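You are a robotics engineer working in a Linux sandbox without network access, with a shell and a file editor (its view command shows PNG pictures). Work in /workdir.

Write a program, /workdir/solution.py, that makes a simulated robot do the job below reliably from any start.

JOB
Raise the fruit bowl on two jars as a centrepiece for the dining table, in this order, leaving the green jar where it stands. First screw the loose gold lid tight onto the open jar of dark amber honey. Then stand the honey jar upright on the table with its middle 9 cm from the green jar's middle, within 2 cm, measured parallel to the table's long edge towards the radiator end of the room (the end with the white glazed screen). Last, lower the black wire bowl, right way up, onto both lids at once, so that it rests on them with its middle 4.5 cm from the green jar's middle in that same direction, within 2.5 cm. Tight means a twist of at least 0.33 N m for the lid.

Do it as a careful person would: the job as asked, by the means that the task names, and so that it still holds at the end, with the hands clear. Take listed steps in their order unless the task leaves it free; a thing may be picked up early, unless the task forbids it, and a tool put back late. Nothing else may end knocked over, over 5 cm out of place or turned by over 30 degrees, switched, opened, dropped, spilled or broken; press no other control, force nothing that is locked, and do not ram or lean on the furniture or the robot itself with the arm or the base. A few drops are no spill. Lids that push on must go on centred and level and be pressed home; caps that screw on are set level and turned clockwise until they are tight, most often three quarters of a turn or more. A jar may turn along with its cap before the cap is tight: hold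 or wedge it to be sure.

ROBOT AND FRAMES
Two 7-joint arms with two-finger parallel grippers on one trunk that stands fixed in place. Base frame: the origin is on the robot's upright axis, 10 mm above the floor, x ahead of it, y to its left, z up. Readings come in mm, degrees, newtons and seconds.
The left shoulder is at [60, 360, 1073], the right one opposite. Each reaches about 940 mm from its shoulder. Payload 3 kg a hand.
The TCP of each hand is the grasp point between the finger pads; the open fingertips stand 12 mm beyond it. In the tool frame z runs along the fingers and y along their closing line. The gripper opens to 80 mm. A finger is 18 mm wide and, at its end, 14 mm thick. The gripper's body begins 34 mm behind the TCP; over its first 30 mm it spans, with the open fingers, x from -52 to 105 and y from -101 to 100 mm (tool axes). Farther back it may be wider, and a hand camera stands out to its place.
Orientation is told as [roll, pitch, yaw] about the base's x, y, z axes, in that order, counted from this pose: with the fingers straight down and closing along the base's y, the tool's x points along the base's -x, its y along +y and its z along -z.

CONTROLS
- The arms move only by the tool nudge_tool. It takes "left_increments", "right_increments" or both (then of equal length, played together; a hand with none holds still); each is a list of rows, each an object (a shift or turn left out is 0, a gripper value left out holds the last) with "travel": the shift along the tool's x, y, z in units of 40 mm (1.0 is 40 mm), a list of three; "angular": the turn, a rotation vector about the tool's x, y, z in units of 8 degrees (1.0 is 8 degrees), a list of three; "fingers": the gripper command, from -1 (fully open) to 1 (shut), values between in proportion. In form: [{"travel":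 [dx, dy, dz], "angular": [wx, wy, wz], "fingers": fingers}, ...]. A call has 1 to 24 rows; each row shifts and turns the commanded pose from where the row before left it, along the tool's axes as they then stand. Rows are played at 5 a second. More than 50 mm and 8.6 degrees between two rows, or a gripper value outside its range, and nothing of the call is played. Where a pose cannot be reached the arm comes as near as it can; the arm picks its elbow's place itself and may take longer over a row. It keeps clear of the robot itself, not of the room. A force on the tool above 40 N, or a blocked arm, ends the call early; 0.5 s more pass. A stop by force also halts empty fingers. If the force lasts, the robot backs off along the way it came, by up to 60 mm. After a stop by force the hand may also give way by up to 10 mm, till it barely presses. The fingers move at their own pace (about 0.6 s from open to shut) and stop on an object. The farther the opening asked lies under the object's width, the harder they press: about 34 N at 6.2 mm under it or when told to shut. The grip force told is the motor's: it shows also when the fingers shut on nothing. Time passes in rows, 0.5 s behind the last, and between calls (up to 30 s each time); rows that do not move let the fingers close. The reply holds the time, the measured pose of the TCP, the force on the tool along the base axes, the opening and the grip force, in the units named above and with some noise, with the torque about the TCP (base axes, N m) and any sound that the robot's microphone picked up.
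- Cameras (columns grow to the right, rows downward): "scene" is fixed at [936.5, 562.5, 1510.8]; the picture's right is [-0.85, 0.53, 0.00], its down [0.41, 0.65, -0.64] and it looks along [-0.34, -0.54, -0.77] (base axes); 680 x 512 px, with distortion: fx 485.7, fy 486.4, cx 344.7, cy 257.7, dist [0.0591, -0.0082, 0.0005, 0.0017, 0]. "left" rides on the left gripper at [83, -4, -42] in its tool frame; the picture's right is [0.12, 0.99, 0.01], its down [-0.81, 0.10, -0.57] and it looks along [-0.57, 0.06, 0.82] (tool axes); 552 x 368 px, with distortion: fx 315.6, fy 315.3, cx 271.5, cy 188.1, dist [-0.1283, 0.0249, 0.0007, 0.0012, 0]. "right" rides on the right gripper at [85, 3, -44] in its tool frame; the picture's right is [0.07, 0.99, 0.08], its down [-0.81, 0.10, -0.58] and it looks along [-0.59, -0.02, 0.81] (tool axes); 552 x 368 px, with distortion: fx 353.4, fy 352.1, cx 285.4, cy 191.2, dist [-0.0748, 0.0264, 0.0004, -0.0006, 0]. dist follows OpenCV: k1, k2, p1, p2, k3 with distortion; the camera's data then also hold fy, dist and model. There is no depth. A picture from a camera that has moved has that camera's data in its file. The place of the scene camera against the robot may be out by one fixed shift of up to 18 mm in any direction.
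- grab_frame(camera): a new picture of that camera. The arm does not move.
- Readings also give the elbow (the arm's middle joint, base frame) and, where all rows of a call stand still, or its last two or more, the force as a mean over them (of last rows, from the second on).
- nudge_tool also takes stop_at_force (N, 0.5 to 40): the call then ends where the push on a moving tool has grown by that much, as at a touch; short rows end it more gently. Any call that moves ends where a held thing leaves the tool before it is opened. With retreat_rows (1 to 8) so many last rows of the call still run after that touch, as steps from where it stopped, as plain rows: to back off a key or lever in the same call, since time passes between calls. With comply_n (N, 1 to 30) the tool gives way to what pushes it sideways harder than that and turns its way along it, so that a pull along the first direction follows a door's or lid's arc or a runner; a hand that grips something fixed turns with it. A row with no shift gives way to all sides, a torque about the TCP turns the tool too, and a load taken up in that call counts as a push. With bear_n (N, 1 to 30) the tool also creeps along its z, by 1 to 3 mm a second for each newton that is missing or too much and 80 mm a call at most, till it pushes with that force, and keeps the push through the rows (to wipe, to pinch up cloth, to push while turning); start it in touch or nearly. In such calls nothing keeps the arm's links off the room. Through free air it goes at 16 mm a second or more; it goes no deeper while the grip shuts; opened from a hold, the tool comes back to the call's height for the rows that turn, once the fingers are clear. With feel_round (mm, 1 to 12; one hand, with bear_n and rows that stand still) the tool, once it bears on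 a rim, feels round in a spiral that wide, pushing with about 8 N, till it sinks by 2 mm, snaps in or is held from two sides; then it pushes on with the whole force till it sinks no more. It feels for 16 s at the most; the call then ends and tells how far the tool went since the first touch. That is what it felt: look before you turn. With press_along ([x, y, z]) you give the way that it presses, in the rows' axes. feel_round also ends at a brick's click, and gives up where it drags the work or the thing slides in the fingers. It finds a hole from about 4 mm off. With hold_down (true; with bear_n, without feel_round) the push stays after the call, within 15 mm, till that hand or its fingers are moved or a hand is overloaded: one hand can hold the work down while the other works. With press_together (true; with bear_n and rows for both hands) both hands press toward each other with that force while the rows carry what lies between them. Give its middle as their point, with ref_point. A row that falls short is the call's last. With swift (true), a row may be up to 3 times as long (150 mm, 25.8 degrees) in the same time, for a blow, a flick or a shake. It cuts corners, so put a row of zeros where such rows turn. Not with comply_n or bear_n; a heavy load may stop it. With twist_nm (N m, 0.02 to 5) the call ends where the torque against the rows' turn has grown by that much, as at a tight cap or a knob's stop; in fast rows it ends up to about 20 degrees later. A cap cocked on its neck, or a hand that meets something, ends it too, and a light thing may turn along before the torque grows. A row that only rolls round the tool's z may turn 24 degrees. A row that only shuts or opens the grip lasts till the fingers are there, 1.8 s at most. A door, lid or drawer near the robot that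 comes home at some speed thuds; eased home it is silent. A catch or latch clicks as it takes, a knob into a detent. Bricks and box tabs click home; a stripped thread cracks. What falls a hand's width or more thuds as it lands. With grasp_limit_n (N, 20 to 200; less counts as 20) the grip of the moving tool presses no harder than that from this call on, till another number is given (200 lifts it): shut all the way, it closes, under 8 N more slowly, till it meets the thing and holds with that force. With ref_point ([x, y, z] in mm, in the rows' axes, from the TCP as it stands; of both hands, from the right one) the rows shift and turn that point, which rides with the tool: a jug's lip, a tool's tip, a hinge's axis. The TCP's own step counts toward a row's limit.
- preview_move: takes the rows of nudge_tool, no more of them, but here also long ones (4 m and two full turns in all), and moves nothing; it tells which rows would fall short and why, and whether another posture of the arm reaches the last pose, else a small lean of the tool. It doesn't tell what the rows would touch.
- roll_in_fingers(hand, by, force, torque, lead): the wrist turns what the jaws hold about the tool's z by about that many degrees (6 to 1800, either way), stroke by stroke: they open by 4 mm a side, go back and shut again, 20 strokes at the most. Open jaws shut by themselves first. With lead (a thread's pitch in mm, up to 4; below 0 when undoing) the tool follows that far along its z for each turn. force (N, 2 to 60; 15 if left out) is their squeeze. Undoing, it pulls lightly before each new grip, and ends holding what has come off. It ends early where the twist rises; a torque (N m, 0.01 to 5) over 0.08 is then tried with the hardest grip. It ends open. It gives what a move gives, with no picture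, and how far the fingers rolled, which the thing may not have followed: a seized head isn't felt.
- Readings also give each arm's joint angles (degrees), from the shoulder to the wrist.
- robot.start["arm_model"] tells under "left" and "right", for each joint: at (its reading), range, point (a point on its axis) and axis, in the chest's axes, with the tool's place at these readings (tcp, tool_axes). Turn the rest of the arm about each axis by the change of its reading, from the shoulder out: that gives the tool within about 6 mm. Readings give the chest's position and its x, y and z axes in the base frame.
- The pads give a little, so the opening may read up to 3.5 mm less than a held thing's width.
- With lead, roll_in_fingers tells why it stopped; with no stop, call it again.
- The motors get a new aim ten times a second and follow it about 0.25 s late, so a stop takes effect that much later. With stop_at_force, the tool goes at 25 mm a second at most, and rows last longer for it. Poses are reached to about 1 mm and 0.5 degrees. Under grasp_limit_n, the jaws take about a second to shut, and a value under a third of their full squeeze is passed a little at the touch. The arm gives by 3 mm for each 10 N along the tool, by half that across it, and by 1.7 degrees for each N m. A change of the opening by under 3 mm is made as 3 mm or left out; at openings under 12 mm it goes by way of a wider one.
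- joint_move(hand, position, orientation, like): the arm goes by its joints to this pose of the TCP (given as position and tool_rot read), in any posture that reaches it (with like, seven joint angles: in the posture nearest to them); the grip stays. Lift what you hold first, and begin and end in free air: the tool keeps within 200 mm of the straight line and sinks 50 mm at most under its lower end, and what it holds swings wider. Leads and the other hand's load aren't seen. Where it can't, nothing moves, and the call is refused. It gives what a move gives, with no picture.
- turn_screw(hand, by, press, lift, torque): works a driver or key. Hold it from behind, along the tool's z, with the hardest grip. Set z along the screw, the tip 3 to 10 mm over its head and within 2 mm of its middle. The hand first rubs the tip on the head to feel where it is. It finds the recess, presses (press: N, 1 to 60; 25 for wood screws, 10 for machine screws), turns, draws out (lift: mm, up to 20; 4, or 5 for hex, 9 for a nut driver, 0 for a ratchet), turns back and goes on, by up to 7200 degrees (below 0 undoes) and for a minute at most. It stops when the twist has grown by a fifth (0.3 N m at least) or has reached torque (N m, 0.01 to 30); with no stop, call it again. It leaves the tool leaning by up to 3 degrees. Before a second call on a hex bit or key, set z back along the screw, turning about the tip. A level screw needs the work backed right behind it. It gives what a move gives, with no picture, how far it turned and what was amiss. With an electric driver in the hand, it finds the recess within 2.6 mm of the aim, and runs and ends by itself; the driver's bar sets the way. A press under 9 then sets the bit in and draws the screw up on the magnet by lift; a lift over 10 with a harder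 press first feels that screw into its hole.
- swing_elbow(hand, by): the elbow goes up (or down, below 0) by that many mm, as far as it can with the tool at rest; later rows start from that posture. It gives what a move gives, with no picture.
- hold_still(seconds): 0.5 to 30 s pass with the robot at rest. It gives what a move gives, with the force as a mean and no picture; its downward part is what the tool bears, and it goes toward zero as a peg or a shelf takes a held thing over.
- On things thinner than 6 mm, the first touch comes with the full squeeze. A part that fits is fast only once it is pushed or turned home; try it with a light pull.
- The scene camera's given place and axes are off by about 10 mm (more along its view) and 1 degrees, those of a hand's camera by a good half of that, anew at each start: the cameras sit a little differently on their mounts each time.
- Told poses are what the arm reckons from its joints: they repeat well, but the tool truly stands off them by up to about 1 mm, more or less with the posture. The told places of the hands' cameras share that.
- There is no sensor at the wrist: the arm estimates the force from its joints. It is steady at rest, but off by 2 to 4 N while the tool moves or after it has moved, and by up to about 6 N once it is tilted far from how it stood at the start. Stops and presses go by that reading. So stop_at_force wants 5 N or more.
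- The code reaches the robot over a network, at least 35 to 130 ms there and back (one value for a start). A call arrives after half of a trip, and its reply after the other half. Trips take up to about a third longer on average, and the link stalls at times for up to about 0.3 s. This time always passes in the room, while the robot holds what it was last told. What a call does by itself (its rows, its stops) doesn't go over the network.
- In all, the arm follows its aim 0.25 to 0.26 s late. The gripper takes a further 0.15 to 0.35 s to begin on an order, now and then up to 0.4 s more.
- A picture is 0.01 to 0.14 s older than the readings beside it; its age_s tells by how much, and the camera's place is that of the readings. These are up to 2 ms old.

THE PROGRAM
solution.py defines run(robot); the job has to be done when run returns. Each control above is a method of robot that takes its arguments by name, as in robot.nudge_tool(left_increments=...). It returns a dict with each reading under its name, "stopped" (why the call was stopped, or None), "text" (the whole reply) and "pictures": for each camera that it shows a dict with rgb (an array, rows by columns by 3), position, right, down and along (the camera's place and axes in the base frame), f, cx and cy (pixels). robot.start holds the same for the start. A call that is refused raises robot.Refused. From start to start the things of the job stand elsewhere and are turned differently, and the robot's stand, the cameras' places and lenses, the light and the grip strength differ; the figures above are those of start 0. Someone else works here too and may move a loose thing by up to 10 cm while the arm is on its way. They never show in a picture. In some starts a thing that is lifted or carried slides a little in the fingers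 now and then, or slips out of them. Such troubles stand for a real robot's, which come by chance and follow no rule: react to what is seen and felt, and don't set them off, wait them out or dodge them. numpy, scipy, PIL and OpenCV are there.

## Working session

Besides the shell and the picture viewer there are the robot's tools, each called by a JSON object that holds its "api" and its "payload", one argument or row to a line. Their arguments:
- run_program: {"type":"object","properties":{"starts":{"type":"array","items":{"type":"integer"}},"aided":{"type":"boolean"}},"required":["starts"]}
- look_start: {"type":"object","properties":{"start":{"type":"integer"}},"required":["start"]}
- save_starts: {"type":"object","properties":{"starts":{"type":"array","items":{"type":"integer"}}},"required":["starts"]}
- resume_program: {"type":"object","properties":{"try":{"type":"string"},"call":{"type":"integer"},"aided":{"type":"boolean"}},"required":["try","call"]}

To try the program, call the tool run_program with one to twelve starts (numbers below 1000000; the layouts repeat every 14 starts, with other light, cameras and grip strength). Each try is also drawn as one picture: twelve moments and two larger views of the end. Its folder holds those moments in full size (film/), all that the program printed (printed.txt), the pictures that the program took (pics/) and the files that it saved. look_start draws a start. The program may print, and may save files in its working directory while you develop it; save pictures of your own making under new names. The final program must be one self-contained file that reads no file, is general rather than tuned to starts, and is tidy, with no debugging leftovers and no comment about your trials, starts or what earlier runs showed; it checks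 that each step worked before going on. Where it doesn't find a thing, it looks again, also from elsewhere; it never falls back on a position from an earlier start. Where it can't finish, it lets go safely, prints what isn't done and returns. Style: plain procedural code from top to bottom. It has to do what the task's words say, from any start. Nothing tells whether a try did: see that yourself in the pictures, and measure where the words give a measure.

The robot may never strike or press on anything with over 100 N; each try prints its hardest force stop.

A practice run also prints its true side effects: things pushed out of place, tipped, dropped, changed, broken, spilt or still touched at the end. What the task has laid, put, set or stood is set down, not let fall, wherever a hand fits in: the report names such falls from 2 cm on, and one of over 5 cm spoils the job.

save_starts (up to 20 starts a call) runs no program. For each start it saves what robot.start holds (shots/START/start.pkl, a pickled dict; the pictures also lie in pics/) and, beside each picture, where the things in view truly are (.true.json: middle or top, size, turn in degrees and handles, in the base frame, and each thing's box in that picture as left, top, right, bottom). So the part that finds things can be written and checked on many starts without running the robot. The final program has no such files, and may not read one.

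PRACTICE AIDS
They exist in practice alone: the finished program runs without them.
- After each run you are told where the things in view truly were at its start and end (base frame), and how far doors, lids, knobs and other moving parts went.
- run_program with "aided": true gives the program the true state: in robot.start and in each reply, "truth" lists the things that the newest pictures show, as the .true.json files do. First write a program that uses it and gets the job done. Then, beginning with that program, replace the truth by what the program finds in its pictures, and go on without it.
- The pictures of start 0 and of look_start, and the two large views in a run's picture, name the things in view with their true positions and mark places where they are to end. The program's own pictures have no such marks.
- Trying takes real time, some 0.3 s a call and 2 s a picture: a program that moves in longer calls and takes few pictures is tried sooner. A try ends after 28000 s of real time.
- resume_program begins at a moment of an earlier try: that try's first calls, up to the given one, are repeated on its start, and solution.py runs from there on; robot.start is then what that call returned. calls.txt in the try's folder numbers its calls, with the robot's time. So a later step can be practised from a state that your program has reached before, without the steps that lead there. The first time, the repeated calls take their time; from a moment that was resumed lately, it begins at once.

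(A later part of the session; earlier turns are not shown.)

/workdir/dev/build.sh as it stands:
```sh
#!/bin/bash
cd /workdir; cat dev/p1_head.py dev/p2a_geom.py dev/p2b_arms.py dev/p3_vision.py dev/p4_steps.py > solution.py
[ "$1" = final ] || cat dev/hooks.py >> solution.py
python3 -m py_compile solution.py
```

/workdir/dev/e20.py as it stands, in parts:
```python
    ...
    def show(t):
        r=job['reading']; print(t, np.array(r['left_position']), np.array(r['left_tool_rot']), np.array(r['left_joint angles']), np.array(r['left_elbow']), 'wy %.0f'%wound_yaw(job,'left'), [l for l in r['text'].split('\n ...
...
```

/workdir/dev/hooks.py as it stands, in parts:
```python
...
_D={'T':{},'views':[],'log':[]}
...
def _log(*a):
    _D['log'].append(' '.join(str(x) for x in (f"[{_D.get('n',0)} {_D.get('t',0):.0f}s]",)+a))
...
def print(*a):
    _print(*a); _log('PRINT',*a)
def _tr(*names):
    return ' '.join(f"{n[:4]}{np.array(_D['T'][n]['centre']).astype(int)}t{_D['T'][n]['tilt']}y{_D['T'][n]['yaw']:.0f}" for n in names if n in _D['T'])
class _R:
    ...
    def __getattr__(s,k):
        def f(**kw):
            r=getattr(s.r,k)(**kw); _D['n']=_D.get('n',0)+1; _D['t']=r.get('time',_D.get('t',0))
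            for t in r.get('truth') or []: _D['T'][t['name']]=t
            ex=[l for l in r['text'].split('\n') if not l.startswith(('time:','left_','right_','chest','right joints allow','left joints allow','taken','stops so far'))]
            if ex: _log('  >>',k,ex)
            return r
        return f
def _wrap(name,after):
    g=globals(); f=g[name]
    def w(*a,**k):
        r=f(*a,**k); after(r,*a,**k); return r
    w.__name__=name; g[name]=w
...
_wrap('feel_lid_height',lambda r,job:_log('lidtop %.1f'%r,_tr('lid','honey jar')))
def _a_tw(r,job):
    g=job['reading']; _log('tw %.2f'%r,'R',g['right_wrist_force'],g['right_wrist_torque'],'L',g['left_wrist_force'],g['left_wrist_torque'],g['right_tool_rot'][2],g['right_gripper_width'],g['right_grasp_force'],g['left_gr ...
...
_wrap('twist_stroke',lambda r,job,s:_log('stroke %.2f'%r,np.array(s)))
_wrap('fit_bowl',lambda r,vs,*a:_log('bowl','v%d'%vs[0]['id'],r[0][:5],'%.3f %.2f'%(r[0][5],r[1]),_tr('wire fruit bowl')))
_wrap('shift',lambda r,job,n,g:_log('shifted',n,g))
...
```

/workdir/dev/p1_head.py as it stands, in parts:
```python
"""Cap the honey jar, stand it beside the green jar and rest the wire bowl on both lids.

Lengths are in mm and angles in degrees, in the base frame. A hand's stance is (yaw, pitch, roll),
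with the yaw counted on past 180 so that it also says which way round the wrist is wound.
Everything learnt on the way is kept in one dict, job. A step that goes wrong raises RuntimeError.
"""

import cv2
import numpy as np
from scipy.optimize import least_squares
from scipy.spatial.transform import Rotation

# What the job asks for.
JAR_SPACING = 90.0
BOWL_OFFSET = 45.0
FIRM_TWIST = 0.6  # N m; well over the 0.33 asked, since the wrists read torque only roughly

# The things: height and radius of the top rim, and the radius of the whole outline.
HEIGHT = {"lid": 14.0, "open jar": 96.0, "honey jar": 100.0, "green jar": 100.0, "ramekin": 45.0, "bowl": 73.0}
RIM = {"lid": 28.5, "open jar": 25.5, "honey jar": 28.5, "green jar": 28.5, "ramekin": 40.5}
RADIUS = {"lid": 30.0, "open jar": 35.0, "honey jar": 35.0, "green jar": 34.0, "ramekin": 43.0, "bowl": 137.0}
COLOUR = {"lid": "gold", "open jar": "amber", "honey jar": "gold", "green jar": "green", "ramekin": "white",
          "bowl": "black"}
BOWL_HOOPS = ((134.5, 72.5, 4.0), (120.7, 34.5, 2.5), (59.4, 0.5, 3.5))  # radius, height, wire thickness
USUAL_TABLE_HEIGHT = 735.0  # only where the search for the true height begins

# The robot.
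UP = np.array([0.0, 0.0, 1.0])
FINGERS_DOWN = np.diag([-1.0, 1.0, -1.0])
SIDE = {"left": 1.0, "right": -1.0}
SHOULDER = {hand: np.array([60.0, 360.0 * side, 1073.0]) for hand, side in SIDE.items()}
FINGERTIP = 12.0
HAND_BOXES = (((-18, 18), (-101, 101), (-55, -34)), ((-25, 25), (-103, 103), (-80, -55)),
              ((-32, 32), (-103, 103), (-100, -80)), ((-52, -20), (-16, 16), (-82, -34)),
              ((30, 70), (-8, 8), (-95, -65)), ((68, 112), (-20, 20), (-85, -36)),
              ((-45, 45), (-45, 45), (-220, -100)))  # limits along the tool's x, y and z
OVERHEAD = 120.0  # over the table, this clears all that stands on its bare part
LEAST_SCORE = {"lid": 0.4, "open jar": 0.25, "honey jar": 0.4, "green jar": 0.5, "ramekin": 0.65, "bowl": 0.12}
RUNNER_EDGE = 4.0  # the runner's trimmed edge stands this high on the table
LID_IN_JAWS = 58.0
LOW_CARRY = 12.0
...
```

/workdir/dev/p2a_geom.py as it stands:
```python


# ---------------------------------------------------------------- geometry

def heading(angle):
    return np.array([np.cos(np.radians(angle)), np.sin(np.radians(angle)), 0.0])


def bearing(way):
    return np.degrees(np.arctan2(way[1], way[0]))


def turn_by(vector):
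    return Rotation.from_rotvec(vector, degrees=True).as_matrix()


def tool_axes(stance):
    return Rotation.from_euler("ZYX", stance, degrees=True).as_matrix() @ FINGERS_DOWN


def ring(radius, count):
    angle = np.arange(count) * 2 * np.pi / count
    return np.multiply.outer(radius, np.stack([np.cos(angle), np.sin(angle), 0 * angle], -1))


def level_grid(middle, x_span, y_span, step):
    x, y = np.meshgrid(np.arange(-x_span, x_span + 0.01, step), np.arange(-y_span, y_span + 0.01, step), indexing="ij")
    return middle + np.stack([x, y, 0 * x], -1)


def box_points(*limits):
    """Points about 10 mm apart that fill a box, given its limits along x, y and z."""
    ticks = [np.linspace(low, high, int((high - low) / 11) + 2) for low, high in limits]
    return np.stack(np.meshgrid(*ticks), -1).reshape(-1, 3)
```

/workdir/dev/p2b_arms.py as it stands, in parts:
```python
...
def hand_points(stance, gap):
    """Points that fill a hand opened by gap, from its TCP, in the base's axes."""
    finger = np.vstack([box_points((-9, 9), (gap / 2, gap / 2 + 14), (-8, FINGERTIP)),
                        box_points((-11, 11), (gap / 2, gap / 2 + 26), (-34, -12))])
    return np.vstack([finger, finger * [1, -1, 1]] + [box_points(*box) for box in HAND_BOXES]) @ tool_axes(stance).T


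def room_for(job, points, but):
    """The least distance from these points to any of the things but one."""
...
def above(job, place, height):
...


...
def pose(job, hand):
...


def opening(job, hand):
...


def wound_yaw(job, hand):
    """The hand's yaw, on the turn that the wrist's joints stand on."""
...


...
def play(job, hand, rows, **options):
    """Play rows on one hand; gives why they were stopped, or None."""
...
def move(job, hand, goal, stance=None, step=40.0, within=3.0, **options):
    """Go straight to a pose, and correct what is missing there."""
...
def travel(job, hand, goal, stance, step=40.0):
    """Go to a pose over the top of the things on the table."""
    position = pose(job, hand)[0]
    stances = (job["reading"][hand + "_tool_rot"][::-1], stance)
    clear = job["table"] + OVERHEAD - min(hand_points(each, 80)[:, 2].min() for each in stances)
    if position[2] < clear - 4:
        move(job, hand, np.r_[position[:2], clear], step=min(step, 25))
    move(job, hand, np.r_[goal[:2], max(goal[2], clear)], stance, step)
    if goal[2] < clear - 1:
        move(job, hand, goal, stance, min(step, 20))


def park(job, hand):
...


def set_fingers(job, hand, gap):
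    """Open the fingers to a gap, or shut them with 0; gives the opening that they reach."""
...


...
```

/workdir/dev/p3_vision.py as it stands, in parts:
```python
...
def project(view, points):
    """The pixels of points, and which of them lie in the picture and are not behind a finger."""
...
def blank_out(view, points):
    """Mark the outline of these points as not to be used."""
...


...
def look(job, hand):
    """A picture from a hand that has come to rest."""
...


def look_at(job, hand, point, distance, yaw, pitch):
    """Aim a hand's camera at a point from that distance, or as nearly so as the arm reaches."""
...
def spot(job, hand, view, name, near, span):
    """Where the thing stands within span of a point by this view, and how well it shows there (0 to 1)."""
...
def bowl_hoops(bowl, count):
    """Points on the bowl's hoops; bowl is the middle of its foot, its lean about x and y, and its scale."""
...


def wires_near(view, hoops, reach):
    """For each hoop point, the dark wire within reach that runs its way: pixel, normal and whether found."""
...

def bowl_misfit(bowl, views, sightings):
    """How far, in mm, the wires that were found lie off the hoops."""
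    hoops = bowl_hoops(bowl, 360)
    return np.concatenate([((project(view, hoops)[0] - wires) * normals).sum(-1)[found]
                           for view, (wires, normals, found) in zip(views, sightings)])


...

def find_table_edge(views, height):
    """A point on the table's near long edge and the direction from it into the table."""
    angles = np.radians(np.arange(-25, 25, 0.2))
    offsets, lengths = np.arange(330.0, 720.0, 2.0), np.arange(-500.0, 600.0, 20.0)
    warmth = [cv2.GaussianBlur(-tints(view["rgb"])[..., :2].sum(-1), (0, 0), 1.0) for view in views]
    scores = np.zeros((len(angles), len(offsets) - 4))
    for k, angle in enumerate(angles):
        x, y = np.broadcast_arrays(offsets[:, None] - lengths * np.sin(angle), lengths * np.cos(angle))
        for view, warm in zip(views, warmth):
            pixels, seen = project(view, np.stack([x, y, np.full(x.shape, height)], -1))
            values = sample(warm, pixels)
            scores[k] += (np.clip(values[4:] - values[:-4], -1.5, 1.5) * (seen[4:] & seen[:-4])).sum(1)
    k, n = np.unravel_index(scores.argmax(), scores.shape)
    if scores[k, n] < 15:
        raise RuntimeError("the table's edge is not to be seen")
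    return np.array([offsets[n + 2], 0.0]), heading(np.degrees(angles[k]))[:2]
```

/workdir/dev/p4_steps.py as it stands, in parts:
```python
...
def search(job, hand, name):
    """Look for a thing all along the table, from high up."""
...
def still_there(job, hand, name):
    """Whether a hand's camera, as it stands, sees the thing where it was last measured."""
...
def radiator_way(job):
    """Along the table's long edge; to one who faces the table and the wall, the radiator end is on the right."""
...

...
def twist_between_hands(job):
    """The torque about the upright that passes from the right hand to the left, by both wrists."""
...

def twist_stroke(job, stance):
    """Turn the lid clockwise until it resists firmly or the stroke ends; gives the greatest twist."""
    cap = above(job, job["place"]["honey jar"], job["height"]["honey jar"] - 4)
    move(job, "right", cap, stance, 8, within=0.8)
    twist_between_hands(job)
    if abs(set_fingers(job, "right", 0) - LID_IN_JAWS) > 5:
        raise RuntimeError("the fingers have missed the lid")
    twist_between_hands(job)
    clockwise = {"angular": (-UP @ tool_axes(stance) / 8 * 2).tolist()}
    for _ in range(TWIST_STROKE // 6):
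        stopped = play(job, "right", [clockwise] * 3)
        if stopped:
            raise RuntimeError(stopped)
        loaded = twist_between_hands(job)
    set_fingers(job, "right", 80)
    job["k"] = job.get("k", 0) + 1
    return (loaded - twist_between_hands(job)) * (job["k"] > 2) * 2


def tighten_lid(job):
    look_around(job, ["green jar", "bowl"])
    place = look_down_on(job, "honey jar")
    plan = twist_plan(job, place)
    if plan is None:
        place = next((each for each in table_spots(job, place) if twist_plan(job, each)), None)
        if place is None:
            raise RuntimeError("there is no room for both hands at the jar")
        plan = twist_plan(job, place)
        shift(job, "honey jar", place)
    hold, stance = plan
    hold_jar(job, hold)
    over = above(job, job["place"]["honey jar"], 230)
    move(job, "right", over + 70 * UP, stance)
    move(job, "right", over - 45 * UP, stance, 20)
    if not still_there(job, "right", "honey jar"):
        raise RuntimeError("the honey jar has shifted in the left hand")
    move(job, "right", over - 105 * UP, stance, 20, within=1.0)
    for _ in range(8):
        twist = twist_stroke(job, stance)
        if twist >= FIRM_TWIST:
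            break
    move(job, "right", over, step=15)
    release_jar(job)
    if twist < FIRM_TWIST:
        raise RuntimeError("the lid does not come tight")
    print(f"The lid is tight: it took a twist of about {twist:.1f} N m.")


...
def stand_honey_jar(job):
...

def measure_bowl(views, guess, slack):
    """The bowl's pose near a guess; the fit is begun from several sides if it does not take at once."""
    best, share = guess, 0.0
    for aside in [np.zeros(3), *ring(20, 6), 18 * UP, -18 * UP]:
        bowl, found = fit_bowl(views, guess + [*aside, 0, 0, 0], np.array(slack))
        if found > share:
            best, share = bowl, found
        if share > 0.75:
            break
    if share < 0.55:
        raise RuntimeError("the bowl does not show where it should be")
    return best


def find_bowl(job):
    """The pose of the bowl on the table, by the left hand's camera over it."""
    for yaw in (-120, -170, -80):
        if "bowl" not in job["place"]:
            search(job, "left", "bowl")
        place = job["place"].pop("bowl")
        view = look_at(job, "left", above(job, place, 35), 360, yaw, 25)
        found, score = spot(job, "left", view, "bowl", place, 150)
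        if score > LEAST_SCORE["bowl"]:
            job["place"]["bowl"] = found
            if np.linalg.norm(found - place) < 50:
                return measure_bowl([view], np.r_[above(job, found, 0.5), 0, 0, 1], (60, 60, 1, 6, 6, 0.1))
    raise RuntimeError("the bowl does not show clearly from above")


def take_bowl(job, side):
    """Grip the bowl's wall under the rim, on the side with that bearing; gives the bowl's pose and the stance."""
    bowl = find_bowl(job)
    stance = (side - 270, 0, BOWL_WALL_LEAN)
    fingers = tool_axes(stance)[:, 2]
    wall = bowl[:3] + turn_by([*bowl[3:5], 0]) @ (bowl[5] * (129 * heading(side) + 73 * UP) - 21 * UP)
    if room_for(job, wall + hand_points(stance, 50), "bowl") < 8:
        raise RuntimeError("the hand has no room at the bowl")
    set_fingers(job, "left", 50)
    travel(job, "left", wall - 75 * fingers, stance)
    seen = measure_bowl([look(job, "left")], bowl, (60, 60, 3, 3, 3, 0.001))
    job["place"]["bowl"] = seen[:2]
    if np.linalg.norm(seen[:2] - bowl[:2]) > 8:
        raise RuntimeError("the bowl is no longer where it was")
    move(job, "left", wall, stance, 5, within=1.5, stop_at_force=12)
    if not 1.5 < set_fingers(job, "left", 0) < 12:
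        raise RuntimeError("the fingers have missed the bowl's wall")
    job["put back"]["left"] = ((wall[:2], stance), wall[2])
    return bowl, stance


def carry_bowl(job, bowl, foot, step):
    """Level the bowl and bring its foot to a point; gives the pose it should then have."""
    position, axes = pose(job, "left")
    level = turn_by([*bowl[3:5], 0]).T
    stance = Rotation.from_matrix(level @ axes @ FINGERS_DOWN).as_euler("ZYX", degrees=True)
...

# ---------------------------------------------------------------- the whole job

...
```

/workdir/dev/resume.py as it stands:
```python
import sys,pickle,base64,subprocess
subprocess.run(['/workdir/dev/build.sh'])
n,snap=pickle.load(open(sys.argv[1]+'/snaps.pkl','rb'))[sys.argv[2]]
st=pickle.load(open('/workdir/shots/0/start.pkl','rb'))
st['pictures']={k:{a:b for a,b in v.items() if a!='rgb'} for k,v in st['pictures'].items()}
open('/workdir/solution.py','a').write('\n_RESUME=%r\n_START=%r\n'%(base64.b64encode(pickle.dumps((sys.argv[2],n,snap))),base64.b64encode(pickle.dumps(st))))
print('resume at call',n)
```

```bash
cd /workdir && python3 - <<'EOF'
s=open('dev/p4_steps.py').read()
a=s.index('def twist_stroke'); b=s.index('def tighten_lid')
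s=s[:a]+'''def twist_stroke(job, stance):
    """Turn the lid clockwise until it resists firmly or the stroke ends; gives the greatest twist."""
    cap = above(job, job["place"]["honey jar"], job["height"]["honey jar"] - 4)
    move(job, "right", cap, stance, 8, within=0.8)
    unloaded, greatest = twist_between_hands(job), 0.0
    if abs(set_fingers(job, "right", 0) - LID_IN_JAWS) > 5:
        raise RuntimeError("the fingers have missed the lid")
    clockwise = {"angular": (-UP @ tool_axes(stance) * 2 / 8).tolist()}
    for _ in range(TWIST_STROKE // 4):
        stopped = play(job, "right", [clockwise] * 2)
        if stopped:
            raise RuntimeError(stopped)
        greatest = max(greatest, twist_between_hands(job) - unloaded)
        if greatest > AIMED_TWIST:
            break
    set_fingers(job, "right", 80)
    return greatest


'''+s[b:]
s=s.replace('FIRM_TWIST','LEAST_TWIST')
a=s.index('def measure_bowl'); b=s.index('# ---------------------------------------------------------------- the whole job')
s=s[:a]+'''def find_bowl(job):
    """The bowl's pose by the left hand's camera over it; once handled, it may also lie on or against the jars."""
    handled = "bowl home" in job
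    scale = job["bowl home"][5] if handled else 1.0
    for yaw in (-120, -170, -80, -120):
        view = look_at(job, "left", above(job, job["place"]["bowl"], 60), 380, yaw, 25)
        guesses = []
        for level in (0, 100, 50) if handled else (0,):
            job["height"]["bowl"] = HEIGHT["bowl"] + level
            place, _ = spot(job, "left", view, "bowl", job["place"]["bowl"], 170)
            guesses.append(np.r_[above(job, place, level), 0, 0, scale])
        bowl = measure_bowl(view, guesses, BOWL_FREE if handled else BOWL_STANDING)
        if bowl is not None:
            note_bowl(job, bowl)
            return bowl
        job["height"]["bowl"] = HEIGHT["bowl"]
        search(job, "left", "bowl")
    raise RuntimeError("the bowl does not show clearly from above")


def note_bowl(job, bowl):
    job["place"]["bowl"] = bowl[:2]
    job["height"]["bowl"] = bowl_hoops(bowl, 24)[..., 2].max() - job["table"]


def watch(job, point):
    """A slanting view of a point by the right hand's camera, from the side that the left hand leaves free."""
    view = look_at(job, "right", point, 390, 60, -8)
    blank_out(view, pose(job, "left")[0] + hand_points(job["reading"]["left_tool_rot"][::-1], opening(job, "left")))
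    return view


def watch_bowl(job, expected):
    bowl = measure_bowl(watch(job, expected[:3] + 35 * UP), [expected], BOWL_FREE)
    if bowl is None:
        raise RuntimeError("the bowl does not show where it should be")
    note_bowl(job, bowl)
    return bowl


def stance_of(axes, near_yaw):
    stance = Rotation.from_matrix(axes @ FINGERS_DOWN).as_euler("ZYX", degrees=True)
    return stance + [360 * round((near_yaw - stance[0]) / 360), 0, 0]


def wall_grip(bowl, side):
    """The left hand's place and stance on the bowl's wall under the rim, on the side with that bearing."""
    lean = turn_by([*bowl[3:5], 0])
    point = bowl[:3] + lean @ (bowl[5] * (BOWL_WALL * heading(side) + HEIGHT["bowl"] * UP) - 21 * UP)
    return point, stance_of(lean @ tool_axes((side - 270, 0, BOWL_WALL_LEAN)), side - 270)


def take_bowl(job, bowl, side):
    point, stance = wall_grip(bowl, side)
    if room_for(job, point + hand_points(stance, 50), "bowl") < 8:
        raise RuntimeError("the hand has no room at the bowl")
    set_fingers(job, "left", 50)
    travel(job, "left", point - 75 * tool_axes(stance)[:, 2], stance)
    seen = measure_bowl(look(job, "left"), [bowl], BOWL_FREE)
    if seen is None or np.linalg.norm(seen[:3] - bowl[:3]) > 8:
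        raise RuntimeError("the bowl is no longer where it was")
    move(job, "left", point, stance, 5, within=1.5, stop_at_force=12)
    if not 1.5 < set_fingers(job, "left", 0) < 12:
        raise RuntimeError("the fingers have missed the bowl's wall")
    point, stance = wall_grip(job["bowl home"], side)
    job["put back"]["left"] = ((point[:2], stance), point[2])


def carry_bowl(job, bowl, foot, step):
    """Level the bowl and bring its foot to a point; gives the pose it should then have."""
    position, axes = pose(job, "left")
    level = turn_by([*bowl[3:5], 0]).T
    stance = stance_of(level @ axes, wound_yaw(job, "left"))
    move(job, "left", foot + level @ (position - bowl[:3]), stance, step, within=1.5)
    if opening(job, "left") < 1.5:
        raise RuntimeError("the bowl has left the fingers")
    return np.r_[foot, 0, 0, bowl[5]]


def bowl_seat(job):
    """Where the middle of the bowl's foot belongs."""
    return above(job, job["place"]["green jar"] + BOWL_OFFSET * radiator_way(job), job["height"]["honey jar"])


def rest_bowl(job):
    park(job, "right")
    bowl = find_bowl(job)
    if bowl[2] < job["table"] + 8:
        if "bowl home" in job:
            park(job, "left")
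            stand_honey_jar(job)
            park(job, "right")
        job["bowl home"] = bowl
    seat = bowl_seat(job)
    take_bowl(job, bowl, bearing(SHOULDER["left"] - seat) % 360)
    for place in (bowl[:2], job["bowl home"][:2]):
        bowl = carry_bowl(job, bowl, np.r_[place, seat[2] + 45], 12)
    bowl = watch_bowl(job, bowl)
    bowl = carry_bowl(job, bowl, np.r_[bowl[:2], seat[2] + 45], 12)
    watch(job, seat + 60 * UP)
    if not (still_there(job, "right", "green jar") and still_there(job, "right", "honey jar")):
        raise RuntimeError("the jars are no longer where they were")
    for rise, step in ((45, 20), (8, 6), (-1, 2)):
        bowl = watch_bowl(job, carry_bowl(job, bowl, seat + rise * UP, step))
    for _ in range(3):
        if rests_on(bowl, seat, 6):
            break
        bowl = watch_bowl(job, carry_bowl(job, bowl, seat + 8 * UP, 3))
        bowl = watch_bowl(job, carry_bowl(job, bowl, seat - 1 * UP, 2))
    else:
        raise RuntimeError("the bowl does not come to rest on the lids")
    del job["put back"]["left"]
    set_fingers(job, "left", 40)
    position, axes = pose(job, "left")
    move(job, "left", position - 70 * axes[:, 2], step=10)
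    park(job, "left")
    bowl = watch_bowl(job, bowl)
    park(job, "right")
    if not rests_on(bowl, seat, 14):
        raise RuntimeError("the bowl has not stayed in its place")
    print(f"The bowl rests on both lids, {np.linalg.norm(bowl[:2] - seat[:2]):.0f} mm from its place.")


def rests_on(bowl, seat, within):
    return np.linalg.norm(bowl[:2] - seat[:2]) < within and abs(bowl[2] - seat[2]) < 5 and np.hypot(*bowl[3:5]) < 3.5


'''+s[b:]
open('dev/p4_steps.py','w').write(s)

v=open('dev/p3_vision.py').read()
a=v.index('def bowl_misfit'); b=v.index('def find_table_edge')
v=v[:a]+'''def bowl_misfit(bowl, view, wires, normals, found):
    """How far, in mm, the wires that were found lie off the hoops."""
    return ((project(view, bowl_hoops(bowl, 360))[0] - wires) * normals).sum(-1)[found]


def fit_bowl(view, guess, slack):
    """The bowl's pose by its wires, within slack of the guess, and the share of its hoops that lies on wire."""
    bowl = guess
    for reach in (22, 15, 10, 6, 3, 2):
        sighting = wires_near(view, bowl_hoops(bowl, 360), reach)
        bowl = least_squares(lambda trial: np.r_[bowl_misfit(trial, view, *sighting), (trial - guess) / slack],
                             bowl, bounds=(guess - slack, guess + slack), x_scale=slack, loss="cauchy",
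                             f_scale=reach / 6, max_nfev=25).x
    in_view = project(view, bowl_hoops(bowl, 360))[1].sum()
    return bowl, (abs(bowl_misfit(bowl, view, *sighting)) < 1.2).sum() / max(in_view, 450)


def measure_bowl(view, guesses, slack):
    """The bowl's pose near one of the guesses, or None; a fit that does not take is begun again from aside."""
    best, share = None, 0.6
    for aside in [np.zeros(3), *ring(22, 6), -22 * UP, 22 * UP, -45 * UP, *ring(45, 10)]:
        for guess in guesses:
            bowl, found = fit_bowl(view, guess + [*(aside * (slack[:3] > 10)), 0, 0, 0], slack)
            if found > 0.8:
                return bowl
            if found > share:
                best, share = bowl, found
    return best


'''+v[b:]
open('dev/p3_vision.py','w').write(v)

p=open('dev/p2b_arms.py').read()
p=p.replace('''    clear = job["table"] + OVERHEAD - min(hand_points(each, 80)[:, 2].min() for each in stances)''','''    clear = job["table"] + max(job["height"].values()) + 20 - min(hand_points(each, 80)[:, 2].min() for each in stances)''')
open('dev/p2b_arms.py','w').write(p)

open('dev/p1_head.py','w').write('''"""Cap the honey jar, stand it beside the green jar and rest the wire bowl on both lids.

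Lengths are in mm and angles in degrees, in the base frame. A hand's stance is (yaw, pitch, roll),
with the yaw counted on past 180 so that it also says which way round the wrist is wound.
Everything learnt on the way is kept in one dict, job. A step that goes wrong raises RuntimeError.
"""

import cv2
import numpy as np
from scipy.optimize import least_squares
from scipy.spatial.transform import Rotation

# What the job asks for. The twists (N m) lie well over the 0.33 asked, as the wrists read torque only roughly.
JAR_SPACING = 90.0
BOWL_OFFSET = 45.0
LEAST_TWIST = 0.45
AIMED_TWIST = 0.58

# The things: their height, the radius of their top rim and of their whole outline, and how they show.
HEIGHT = {"lid": 14.0, "open jar": 96.0, "honey jar": 100.0, "green jar": 100.0, "ramekin": 45.0, "bowl": 73.0}
RIM = {"lid": 28.5, "open jar": 25.5, "honey jar": 28.5, "green jar": 28.5, "ramekin": 40.5}
RADIUS = {"lid": 30.0, "open jar": 35.0, "honey jar": 35.0, "green jar": 34.0, "ramekin": 43.0, "bowl": 137.0}
COLOUR = {"lid": "gold", "open jar": "amber", "honey jar": "gold", "green jar": "green", "ramekin": "white",
          "bowl": "black"}
LEAST_SCORE = {"lid": 0.4, "open jar": 0.25, "honey jar": 0.35, "green jar": 0.45, "ramekin": 0.65, "bowl": 0.2}
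LID_IN_JAWS = 58.0
BOWL_HOOPS = ((134.5, 72.5, 4.0), (120.7, 34.5, 2.5), (59.4, 0.5, 3.5))  # radius, height, wire thickness
BOWL_WALL = 129.0  # the wall's radius where it is gripped
BOWL_WALL_LEAN = 18.0
RUNNER_EDGE = 4.0  # the runner's trimmed edge stands this high on the table
USUAL_TABLE_HEIGHT = 735.0  # only where the search for the true height begins

# How far a fit may take the bowl's pose (x, y, z, lean about x and y, scale) from its guess.
BOWL_STANDING = np.array([60, 60, 1, 6, 6, 0.1])
BOWL_FREE = np.array([60, 60, 50, 35, 35, 0.001])

# The robot.
UP = np.array([0.0, 0.0, 1.0])
FINGERS_DOWN = np.diag([-1.0, 1.0, -1.0])
SIDE = {"left": 1.0, "right": -1.0}
SHOULDER = {hand: np.array([60.0, 360.0 * side, 1073.0]) for hand, side in SIDE.items()}
FINGERTIP = 12.0
HAND_BOXES = (((-18, 18), (-101, 101), (-55, -34)), ((-25, 25), (-103, 103), (-80, -55)),
              ((-32, 32), (-103, 103), (-100, -80)), ((-52, -20), (-16, 16), (-82, -34)),
              ((30, 70), (-8, 8), (-95, -65)), ((68, 112), (-20, 20), (-85, -36)),
              ((-45, 45), (-45, 45), (-220, -100)))  # limits along the tool's x, y and z

# How the things are handled.
LOW_CARRY = 12.0  # over the table
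HOLD_HEIGHT = 58.0  # of the left hand on the jar's body
TWIST_STROKE = 40
''')
k=open('dev/hooks.py').read()
k=k.replace("lambda r,vs,*a:_log('bowl','v%d'%vs[0]['id']","lambda r,v,*a:_log('bowl','v%d'%v['id']")
k=k.replace("""            for t in r.get('truth') or []: _D['T'][t['name']]=t
""","""            for t in r.get('truth') or []:
                _D['T'][t['name']]=t
                if 'centre' in t:
                    o=_D.setdefault('O',{}).setdefault(t['name'],t)
                    if np.linalg.norm(np.subtract(o['centre'],t['centre']))>2.5 or abs(o['tilt']-t['tilt'])>2: _log('  mv',k,_tr(t['name'])); _D['O'][t['name']]=t
""")
a=k.index('def _a_tw'); b=k.index("_wrap('fit_bowl'")
k=k[:a]+"""_wrap('twist_between_hands',lambda r,job:_D.setdefault('tw',[]).append(round(float(r),2)))
_wrap('twist_stroke',lambda r,job,s:_log('stroke %.2f'%r,np.array(s),_D.pop('tw'),_tr('lid','honey jar')))
"""+k[b:]
open('dev/hooks.py','w').write(k)
EOF
python3 dev/resume.py runs/016_start34 tighten_lid
```

```text
resume at call 134
```

{"api": "resume_program", "payload": {
  "try": "016_start34",
  "call": 134,
  "aided": true
}}

```text
start 34: the program crashed; ended at 297 s after 65 calls; force stops 0; side effects: none; picture: runs/018_start34/film.png
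truly, at the start (base frame, mm): honey jar middle [594.0, -171.0, 776.0], turned 81.0 degrees; dining table top [678.0, 87.0, 728.0], turned -178.0 degrees; wire fruit bowl middle [677.0, 404.0, 765.0], turned -174.0 degrees; ramekin middle [701.0, -389.0, 751.0], turned 137.0 degrees; lid middle [700.0, -182.0, 735.0], turned -178.0 degrees; jar of pesto middle [686.0, 39.0, 778.0], turned -178.0 degrees
truly, at the end (base frame, mm): honey jar middle [597.0, -174.0, 776.0], turned 35.0 degrees; wire fruit bowl middle [677.0, 404.0, 765.0], turned -174.0 degrees; jar of pesto middle [686.0, 39.0, 778.0], turned -178.0 degrees; lid middle [597.0, -174.0, 821.0], turned -133.0 degrees; table runner middle [1003.0, 101.0, 728.0], its own corners [[1136.0, 858.0, 699.0], [811.0, 841.0, 696.0], [867.0, -645.0, 702.0], [1192.0, -637.0, 706.0]], 100% lying open
The lid is tight: it took a twist of about 0.6 N m.
Traceback (most recent call last):
  File "solution.py", line 1158, in run
    try: _run(_R(robot))
         ~~~~^^^^^^^^^^^
  File "solution.py", line 1090, in run
    if not attempt(job, step):
           ~~~~~~~^^^^^^^^^^^
  File "solution.py", line 1155, in attempt
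    return _attempt(job,step)
  File "solution.py", line 1067, in attempt
    step(job)
    ~~~~^^^^^
  File "solution.py", line 1125, in w
    r=f(*a,**k); after(r,*a,**k); return r
  File "solution.py", line 905, in stand_honey_jar
    goal = look_down_on(job, "green jar") + JAR_SPACING * radiator_way(job)
           ~~~~~~~~~~~~^^^^^^^^^^^^^^^^^^
  File "solution.py", line 599, in look_down_on
    view = look_at(job, "right", top, 255 - job["height"][name], yaw, 30)
  File "solution.py", line 288, in look_at
    travel(job, hand, position, stance)
    ~~~~~~^^^^^^^^^^^^^^^^^^^^^^^^^^^^^
  File "solution.py", line 183, in travel
    move(job, hand, np.r_[goal[:2], max(goal[2], clear)], stance, step)
    ~~~~^^^^^^^^^^^^^^^^^^^^^^^^^^^^^^^^^^^^^^^^^^^^^^^^^^^^^^^^^^^^^^^
  File "solution.py", line 166, in move
    stopped = play(job, hand, rows_to(job, hand, goal, stance, step), **options)
  File "solution.py", line 143, in play
    job["reading"] = job["robot"].nudge_tool(**{hand + "_increments": rows[first:first + 24]}, **options)
                     ~~~~~~~~~~~~~~~~~~~~~~~^^^^^^^^^^^^^^^^^^^^^^^^^^^^^^^^^^^^^^^^^^^^^^^^^^^^^^^^^^^^^
  File "solution.py", line 1117, in f
    if np.linalg.norm(np.subtract(o['centre'],t['centre']))>2.5 or abs(o['tilt']-t['tilt'])>2: _log('  mv',k,_tr(t['name'])); _D['O'][t['name']]=t
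                                                                       ~^^^^^^^^
KeyError: 'tilt'
```

```bash
cd /workdir && cat runs/018*/log.txt | cut -c1-200 | head -120
```

```text
[135 190s] STEP tighten_lid
[138 196s] spot right v0 green jar [685.8  37.4] 0.75 err [-0.2 -1.6]
[141 202s] spot right v1 honey jar [ 599.3 -173.2] 0.71 err [ 1.3 -0.2]
[146 217s] spot left v2 honey jar [ 598. -172.] 0.60 err [0. 1.]
[149 220s] spot left v3 honey jar [ 597.8 -172.2] 0.52 err [-0.2  0.8]
[159 236s] spot right v4 honey jar [ 597.  -173.5] 0.70 err [-1.   0.5]
[187 266s] stroke 0.61 [167.3 -35.    0. ] [0.24, 0.58, 0.67, 0.76, 0.8, 0.8, 0.86] lid[ 597 -174  821]t0y-133 hone[ 597 -174  776]t0y35
[195 287s] PRINT The lid is tight: it took a twist of about 0.6 N m.
[195 287s] STEP stand_honey_jar
[198 291s] spot right v5 green jar [685.8  37.7] 0.75 err [-0.2 -1.3]
[198 291s] spot right v5 honey jar [ 594.8 -173.3] 0.69 err [-2.2  0.7]
```

```bash
cd /workdir && sed -i "s/if 'centre' in t:/if 'centre' in t and 'tilt' in t:/" dev/hooks.py && python3 dev/resume.py runs/016_start34 tighten_lid
```

```text
resume at call 134
```

{"api": "resume_program", "payload": {
  "try": "016_start34",
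  "call": 134,
  "aided": true
}}

```text
start 34: the program ran to its end; ended at 404 s after 150 calls; force stops 0; side effects: none; picture: runs/019_start34/film.png
truly, at the start (base frame, mm): honey jar middle [594.0, -171.0, 776.0], turned 81.0 degrees; dining table top [678.0, 87.0, 728.0], turned -178.0 degrees; wire fruit bowl middle [677.0, 404.0, 765.0], turned -174.0 degrees; ramekin middle [701.0, -389.0, 751.0], turned 137.0 degrees; lid middle [700.0, -182.0, 735.0], turned -178.0 degrees; jar of pesto middle [686.0, 39.0, 778.0], turned -178.0 degrees
truly, at the end (base frame, mm): honey jar middle [689.0, -51.0, 776.0], turned 35.0 degrees; dining table top [678.0, 87.0, 728.0], turned -178.0 degrees; wire fruit bowl middle [690.0, -6.0, 865.0], turned -166.0 degrees; ramekin middle [701.0, -389.0, 751.0], turned 137.0 degrees
The lid is tight: it took a twist of about 0.5 N m.
The honey jar stands 1 mm from its place.
The bowl rests on both lids, 1 mm from its place.
The centrepiece stands.
```

```bash
cd /workdir && sed -n '/STEP stand/,$p' runs/019*/log.txt | cut -c1-200 | head -120
```

```text
[204 296s] STEP stand_honey_jar
[207 300s] spot right v5 green jar [685.8  37.7] 0.74 err [-0.2 -1.3]
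[207 300s] spot right v5 honey jar [ 595.5 -172.6] 0.71 err [-2.5  0.4]
[210 306s] spot right v6 green jar [687.   38.9] 0.63 err [ 1.  -0.1]
[213 309s] spot right v7 honey jar [ 599.  -173.1] 0.69 err [ 1.  -0.1]
[216 312s] spot right v8 honey jar [ 598.8 -173.6] 0.56 err [ 0.8 -0.6]
[221 319s] take honey jar [ 599.  -173.1  825.1] (130, 0, 0) 58.6 23.8
[222 320s]   mv nudge_tool hone[ 597 -173  789]t2y35
[222 320s]   mv nudge_tool lid[ 598 -172  833]t2y-133
[223 322s]   mv nudge_tool hone[ 644 -112  787]t1y35
[223 322s]   mv nudge_tool lid[ 644 -112  832]t1y-133
[224 323s]   mv nudge_tool hone[689 -50 788]t1y35
[224 323s]   mv nudge_tool lid[689 -49 832]t1y-133
[225 325s]   mv nudge_tool hone[690 -51 776]t1y35
[225 325s]   mv nudge_tool lid[690 -50 821]t1y-133
[228 329s] shifted honey jar [690.8 -51. ]
[231 332s] spot right v9 green jar [686.8  38.7] 0.65 err [ 0.8 -0.3]
[234 334s] spot right v10 honey jar [691. -51.] 0.73 err [2. 0.]
[234 334s] PRINT The honey jar stands 1 mm from its place.
[234 334s] stood lid[689 -51 821]t0y-133 hone[689 -51 776]t0y35 jar [686  39 778]t0y-178
[234 334s] STEP rest_bowl
[236 344s]   mv nudge_tool spot[996 376 873]t0y-178
[238 345s] spot left v11 bowl [687.5 404.7] 0.59 err [10.5  0.7]
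[238 345s] bowl v11 [676.3 404.1 728.4  -0.1  -0.3] 0.994 0.93 wire[677 404 765]t0y-174
[244 351s] bowl v12 [675.4 404.9 727.4  -0.3  -0.3] 0.994 0.96 wire[677 404 765]t0y-174
[245 355s]   mv nudge_tool ambe[996 376 758]t0y-178
[246 356s]   mv nudge_tool wire[683 420 765]t0y-166
[248 361s]   mv nudge_tool wire[682 421 906]t1y-165
[249 361s]   mv nudge_tool wire[684 421 908]t2y-165
[253 368s] bowl v13 [682.1 420.  872.3   1.    1.6] 0.994 0.94 wire[684 420 907]t2y-165
[259 373s] spot right v15 green jar [686.   37.9] 0.71 err [ 0.  -1.1]
[261 374s] spot right v16 honey jar [688.8 -51.2] 0.73 err [-0.2 -0.2]
[262 379s]   mv nudge_tool wire[690  -6 910]t0y-165
[263 380s]   mv nudge_tool wire[689  -6 907]t0y-165
[266 382s] bowl v17 [688.7  -6.1 872.7  -0.1   0. ] 0.994 0.87 wire[689  -5 908]t0y-165
[267 384s]   mv nudge_tool wire[689  -6 872]t0y-165
[270 386s] bowl v18 [688.8  -7.  836.3  -0.2  -0.1] 0.994 0.94 wire[689  -6 871]t0y-165
[271 388s]   mv nudge_tool wire[689  -6 865]t1y-166
[274 389s] bowl v19 [689.4  -6.8 830.1  -0.1  -0.8] 0.994 0.90 wire[689  -6 865]t1y-166
[283 401s] bowl v20 [689.6  -6.6 829.2   0.4   0.1] 0.994 0.96 wire[690  -6 865]t0y-166
[284 404s] PRINT The bowl rests on both lids, 1 mm from its place.
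[284 404s] PRINT The centrepiece stands.
```

```bash
cd /workdir && sed -i "s/if 'centre' in t and 'tilt' in t:/if t['name'] in _TN.values():/" dev/hooks.py && dev/build.sh
```

```text
(no output)
```

{"api": "run_program", "payload": {
  "starts": [0,1,2,3,4,5,7],
  "aided": true
}}

```text
start 0: the program ran to its end; ended at 480 s after 294 calls; force stops 0; side effects: none; picture: runs/020_start0/film.png
truly, at the start (base frame, mm): honey jar middle [660.0, -70.0, 773.0], turned 165.0 degrees; dining table top [665.0, 36.0, 725.0], turned -175.0 degrees; wire fruit bowl middle [660.0, 212.0, 762.0], turned -73.0 degrees; lid middle [698.0, -232.0, 732.0], turned -175.0 degrees; jar of pesto middle [728.0, 28.0, 775.0], turned -175.0 degrees
truly, at the end (base frame, mm): honey jar middle [655.0, -75.0, 773.0], turned 117.0 degrees; dining table top [665.0, 36.0, 725.0], turned -175.0 degrees; wire fruit bowl middle [660.0, 212.0, 762.0], turned -73.0 degrees; ramekin middle [777.0, -519.0, 748.0], turned -140.0 degrees
tighten_lid: the honey jar is no longer where it was
tighten_lid: the honey jar is no longer where it was
tighten_lid: the honey jar is no longer where it was
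tighten_lid: the honey jar is no longer where it was
tighten_lid: the honey jar is no longer where it was
tighten_lid: the honey jar is no longer where it was
Not done: screwing the lid tight; standing the honey jar by the green jar; resting the bowl on both lids.

start 1: the program ran to its end; ended at 263 s after 187 calls; force stops 0; side effects: none; picture: runs/020_start1/film.png
truly, at the start (base frame, mm): honey jar middle [627.0, -80.0, 782.0], turned -3.0 degrees; dining table top [708.0, 71.0, 734.0], turned -173.0 degrees; wire fruit bowl middle [651.0, 412.0, 770.0], turned -172.0 degrees; jar of pesto middle [793.0, -35.0, 784.0], turned -173.0 degrees; lid middle [749.0, -196.0, 741.0], turned -173.0 degrees; spotted candle middle [1003.0, 383.0, 879.0], turned -173.0 degrees
truly, at the end (base frame, mm): honey jar middle [627.0, -80.0, 782.0], turned -3.0 degrees; dining table top [708.0, 71.0, 734.0], turned -173.0 degrees; wire fruit bowl middle [651.0, 412.0, 770.0], turned -172.0 degrees; lid middle [749.0, -196.0, 741.0], turned -173.0 degrees; jar of pesto middle [793.0, -35.0, 784.0], turned -173.0 degrees; ramekin middle [733.0, -464.0, 756.0], turned 169.0 degrees; spotted candle middle [1110.0, -224.0, 879.0], turned -173.0 degrees; amber candlestick middle [1110.0, -224.0, 764.0], turned -173.0 degrees; daisy vase middle [1156.0, -113.0, 857.0], turned -173.0 degrees
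seat_lid: the lid is no longer where it was
seat_lid: the lid is no longer where it was
seat_lid: the lid is no longer where it was
seat_lid: the lid is no longer where it was
seat_lid: the lid is no longer where it was
seat_lid: the lid is no longer where it was
Not done: screwing the lid tight; standing the honey jar by the green jar; resting the bowl on both lids.

start 2: the program ran to its end; ended at 435 s after 299 calls; force stops 0; side effects: none; picture: runs/020_start2/film.png
truly, at the start (base frame, mm): honey jar middle [657.0, -69.0, 783.0], turned -71.0 degrees; dining table top [702.0, 76.0, 735.0], turned -173.0 degrees; wire fruit bowl middle [753.0, 217.0, 772.0], turned -85.0 degrees; lid middle [743.0, -192.0, 742.0], turned -173.0 degrees; ramekin middle [799.0, -415.0, 758.0], turned 174.0 degrees; jar of pesto middle [819.0, -148.0, 785.0], turned -173.0 degrees
truly, at the end (base frame, mm): honey jar middle [831.0, -237.0, 783.0], turned -117.0 degrees; dining table top [702.0, 76.0, 735.0], turned -173.0 degrees; wire fruit bowl middle [825.0, -192.0, 872.0], turned -81.0 degrees
The lid is tight: it took a twist of about 0.8 N m.
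The honey jar stands 2 mm from its place.
The bowl rests on both lids, 1 mm from its place.
The centrepiece stands.

start 3: the program ran to its end; ended at 462 s after 305 calls; force stops 0; side effects: none; picture: runs/020_start3/film.png
truly, at the start (base frame, mm): honey jar middle [534.0, -283.0, 776.0], turned 5.0 degrees; dining table top [653.0, -54.0, 728.0], turned 178.0 degrees; wire fruit bowl middle [771.0, 172.0, 765.0], turned 2.0 degrees; lid middle [653.0, -324.0, 735.0], turned 178.0 degrees; ramekin middle [633.0, -624.0, 750.0], turned 161.0 degrees; jar of pesto middle [687.0, -133.0, 778.0], turned 178.0 degrees
truly, at the end (base frame, mm): honey jar middle [684.0, -223.0, 776.0], turned -41.0 degrees; dining table top [653.0, -54.0, 728.0], turned 178.0 degrees; wire fruit bowl middle [685.0, -181.0, 864.0], turned 4.0 degrees; ramekin middle [633.0, -624.0, 750.0], turned 161.0 degrees; lid middle [684.0, -223.0, 820.0], turned -133.0 degrees
seat_lid: the lid is no longer where it was
The lid is tight: it took a twist of about 0.6 N m.
The honey jar stands 1 mm from its place.
The bowl rests on both lids, 1 mm from its place.
The centrepiece stands.

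start 4: the program ran to its end; ended at 426 s after 284 calls; force stops 0; side effects: none; picture: runs/020_start4/film.png
truly, at the start (base frame, mm): honey jar middle [570.0, 21.0, 786.0], turned -108.0 degrees; dining table top [676.0, 60.0, 738.0], turned 180.0 degrees; wire fruit bowl middle [710.0, 298.0, 774.0], turned -83.0 degrees; lid middle [686.0, -210.0, 745.0], turned 180.0 degrees; ramekin middle [676.0, -440.0, 760.0], turned 130.0 degrees; jar of pesto middle [724.0, 27.0, 788.0], turned 180.0 degrees
truly, at the end (base frame, mm): honey jar middle [722.0, -64.0, 786.0], turned -141.0 degrees; dining table top [676.0, 60.0, 738.0], turned 180.0 degrees; wire fruit bowl middle [724.0, -18.0, 874.0], turned -75.0 degrees; ramekin middle [676.0, -440.0, 760.0], turned 130.0 degrees
The lid is tight: it took a twist of about 0.6 N m.
The honey jar stands 2 mm from its place.
The bowl rests on both lids, 1 mm from its place.
The centrepiece stands.

start 5: the program ran to its end; ended at 457 s after 312 calls; force stops 0; side effects: none; picture: runs/020_start5/film.png
truly, at the start (base frame, mm): honey jar middle [669.0, -111.0, 780.0], turned -104.0 degrees; dining table top [696.0, 28.0, 732.0], turned -176.0 degrees; wire fruit bowl middle [777.0, 388.0, 770.0], turned -86.0 degrees; lid middle [723.0, -241.0, 739.0], turned -176.0 degrees; jar of pesto middle [758.0, -86.0, 782.0], turned -176.0 degrees
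truly, at the end (base frame, mm): honey jar middle [761.0, -178.0, 780.0], turned -148.0 degrees; dining table top [696.0, 28.0, 732.0], turned -176.0 degrees; wire fruit bowl middle [761.0, -132.0, 869.0], turned -80.0 degrees; ramekin middle [793.0, -535.0, 755.0], turned -142.0 degrees
seat_lid: the lid is no longer where it was
The lid is tight: it took a twist of about 0.6 N m.
The honey jar stands 2 mm from its place.
The bowl rests on both lids, 1 mm from its place.
The centrepiece stands.

start 7: the program ran to its end; ended at 440 s after 290 calls; force stops 0; side effects: none; picture: runs/020_start7/film.png
truly, at the start (base frame, mm): honey jar middle [559.0, 29.0, 791.0], turned 86.0 degrees; dining table top [655.0, 109.0, 743.0], turned -173.0 degrees; wire fruit bowl middle [636.0, 419.0, 780.0], turned 95.0 degrees; lid middle [697.0, -158.0, 750.0], turned -173.0 degrees; ramekin middle [767.0, -383.0, 766.0], turned -175.0 degrees; jar of pesto middle [665.0, -7.0, 793.0], turned -173.0 degrees
truly, at the end (base frame, mm): honey jar middle [675.0, -97.0, 791.0], turned 44.0 degrees; dining table top [655.0, 109.0, 743.0], turned -173.0 degrees; wire fruit bowl middle [671.0, -53.0, 880.0], turned 101.0 degrees; ramekin middle [767.0, -383.0, 766.0], turned -175.0 degrees
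The lid is tight: it took a twist of about 0.6 N m.
The honey jar stands 1 mm from its place.
The bowl rests on both lids, 1 mm from its place.
The centrepiece stands.
```

```bash
cd /workdir && for s in 0 1 3 5; do echo == $s; grep -B2 "no longer" runs/020_start$s/log.txt | head -7 | cut -c1-160; done; grep -h -E "mount|edge" runs/020_start*/log.txt | cut -c1-120
```

```text
== 0
[149 222s] spot left v25 honey jar [656. -75.] 0.74 err [1. 0.]
[152 225s] spot left v26 honey jar [651.5 -71. ] 0.45 err [-3.5  4. ]
[152 225s] PRINT tighten_lid: the honey jar is no longer where it was
--
[175 270s] spot left v29 honey jar [656.3 -74.8] 0.74 err [1.3 0.2]
[178 273s] spot left v30 honey jar [653.  -69.8] 0.45 err [-2.   5.2]
[178 273s] PRINT tighten_lid: the honey jar is no longer where it was
== 1
[70 104s] spot right v17 lid [ 750.8 -196.4] 0.84 err [ 1.8 -0.4]
[74 108s] spot right v18 lid [ 757.8 -199.1] 0.47 err [ 8.8 -3.1]
[74 108s] PRINT seat_lid: the lid is no longer where it was
--
[91 133s] spot right v21 lid [ 750.5 -196.5] 0.85 err [ 1.5 -0.5]
[95 137s] spot right v22 lid [ 757.2 -198.7] 0.47 err [ 8.2 -2.7]
[95 137s] PRINT seat_lid: the lid is no longer where it was
== 3
[70 111s] spot right v17 lid [ 653.5 -324.3] 0.87 err [ 0.5 -0.3]
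[74 116s] spot right v18 lid [ 661.2 -327.8] 0.46 err [ 8.2 -3.8]
[74 116s] PRINT seat_lid: the lid is no longer where it was
== 5
[71 104s] spot right v17 lid [ 723.5 -240.4] 0.84 err [0.5 0.6]
[75 108s] spot right v18 lid [ 729.2 -244.6] 0.51 err [ 6.2 -3.6]
[75 108s] PRINT seat_lid: the lid is no longer where it was
[10 12s] edge [518.   0.] 4.4 -175.0
[28 32s] mount [-3.2  3.9  1.4  0.  -0.1 -0.8] level 729.3 [665.0, 36.0, 725.0]
[48 62s] mount [ 5.3 -1.4  6.  -0.7 -0.3  0.8] level 729.7 [665.0, 36.0, 725.0]
[50 70s] edge [522.   0.] 4.6 -175.0
[10 11s] edge [562.   0.] 6.0 -173.0
[28 32s] mount [ 2.8  0.7  4.  -0.2  0.2  0.1] level 737.6 [708.0, 71.0, 734.0]
[48 62s] mount [-0.2  0.3  6.5 -0.   0.1 -0.2] level 738.1 [708.0, 71.0, 734.0]
[50 70s] edge [566.   0.] 6.2 -173.0
[10 12s] edge [562.   0.] 6.6 -173.0
[28 33s] mount [-0.9 -0.5 -7.4 -0.2 -0.1 -0.4] level 740.2 [702.0, 76.0, 735.0]
[48 64s] mount [-4.1 -5.2 17.3 -0.1  0.2 -0.1] level 740.8 [702.0, 76.0, 735.0]
[50 72s] edge [562.   0.] 6.4 -173.0
[10 14s] edge [516.   0.] -2.4 178.0
[28 36s] mount [-2.2 -1.4 -9.  -0.1 -0.3  0.2] level 731.9 [653.0, -54.0, 728.0]
[48 69s] mount [ 3.6 -3.1 -9.2  0.5 -0.3 -0.2] level 733.2 [653.0, -54.0, 728.0]
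[50 77s] edge [510.   0.] -2.2 178.0
[10 10s] edge [530.   0.] -0.4 180.0
[28 32s] mount [ 6.1 -3.7 13.8  0.1 -0.2 -0.2] level 743.0 [676.0, 60.0, 738.0]
[48 62s] mount [-0.6  1.9 -9.1  0.2  0.2  0.7] level 743.2 [676.0, 60.0, 738.0]
[50 70s] edge [528.   0.] -0.2 180.0
[10 11s] edge [548.   0.] 3.0 -176.0
[28 33s] mount [ 2.3  3.9  1.1  0.2  0.5 -0.3] level 735.8 [696.0, 28.0, 732.0]
[48 62s] mount [-4.3  0.4 -0.   0.2 -0.3 -0.2] level 735.8 [696.0, 28.0, 732.0]
[51 71s] edge [550.   0.] 3.4 -176.0
[10 11s] edge [522.   0.] 6.6 -173.0
[28 33s] mount [-1.5  3.6 -1.5  0.4  0.1 -0.2] level 748.6 [655.0, 109.0, 743.0]
[48 64s] mount [-2.6  1.9  5.9 -0.  -0.  -0.4] level 746.1 [655.0, 109.0, 743.0]
[50 72s] edge [522.   0.] 6.4 -173.0
```

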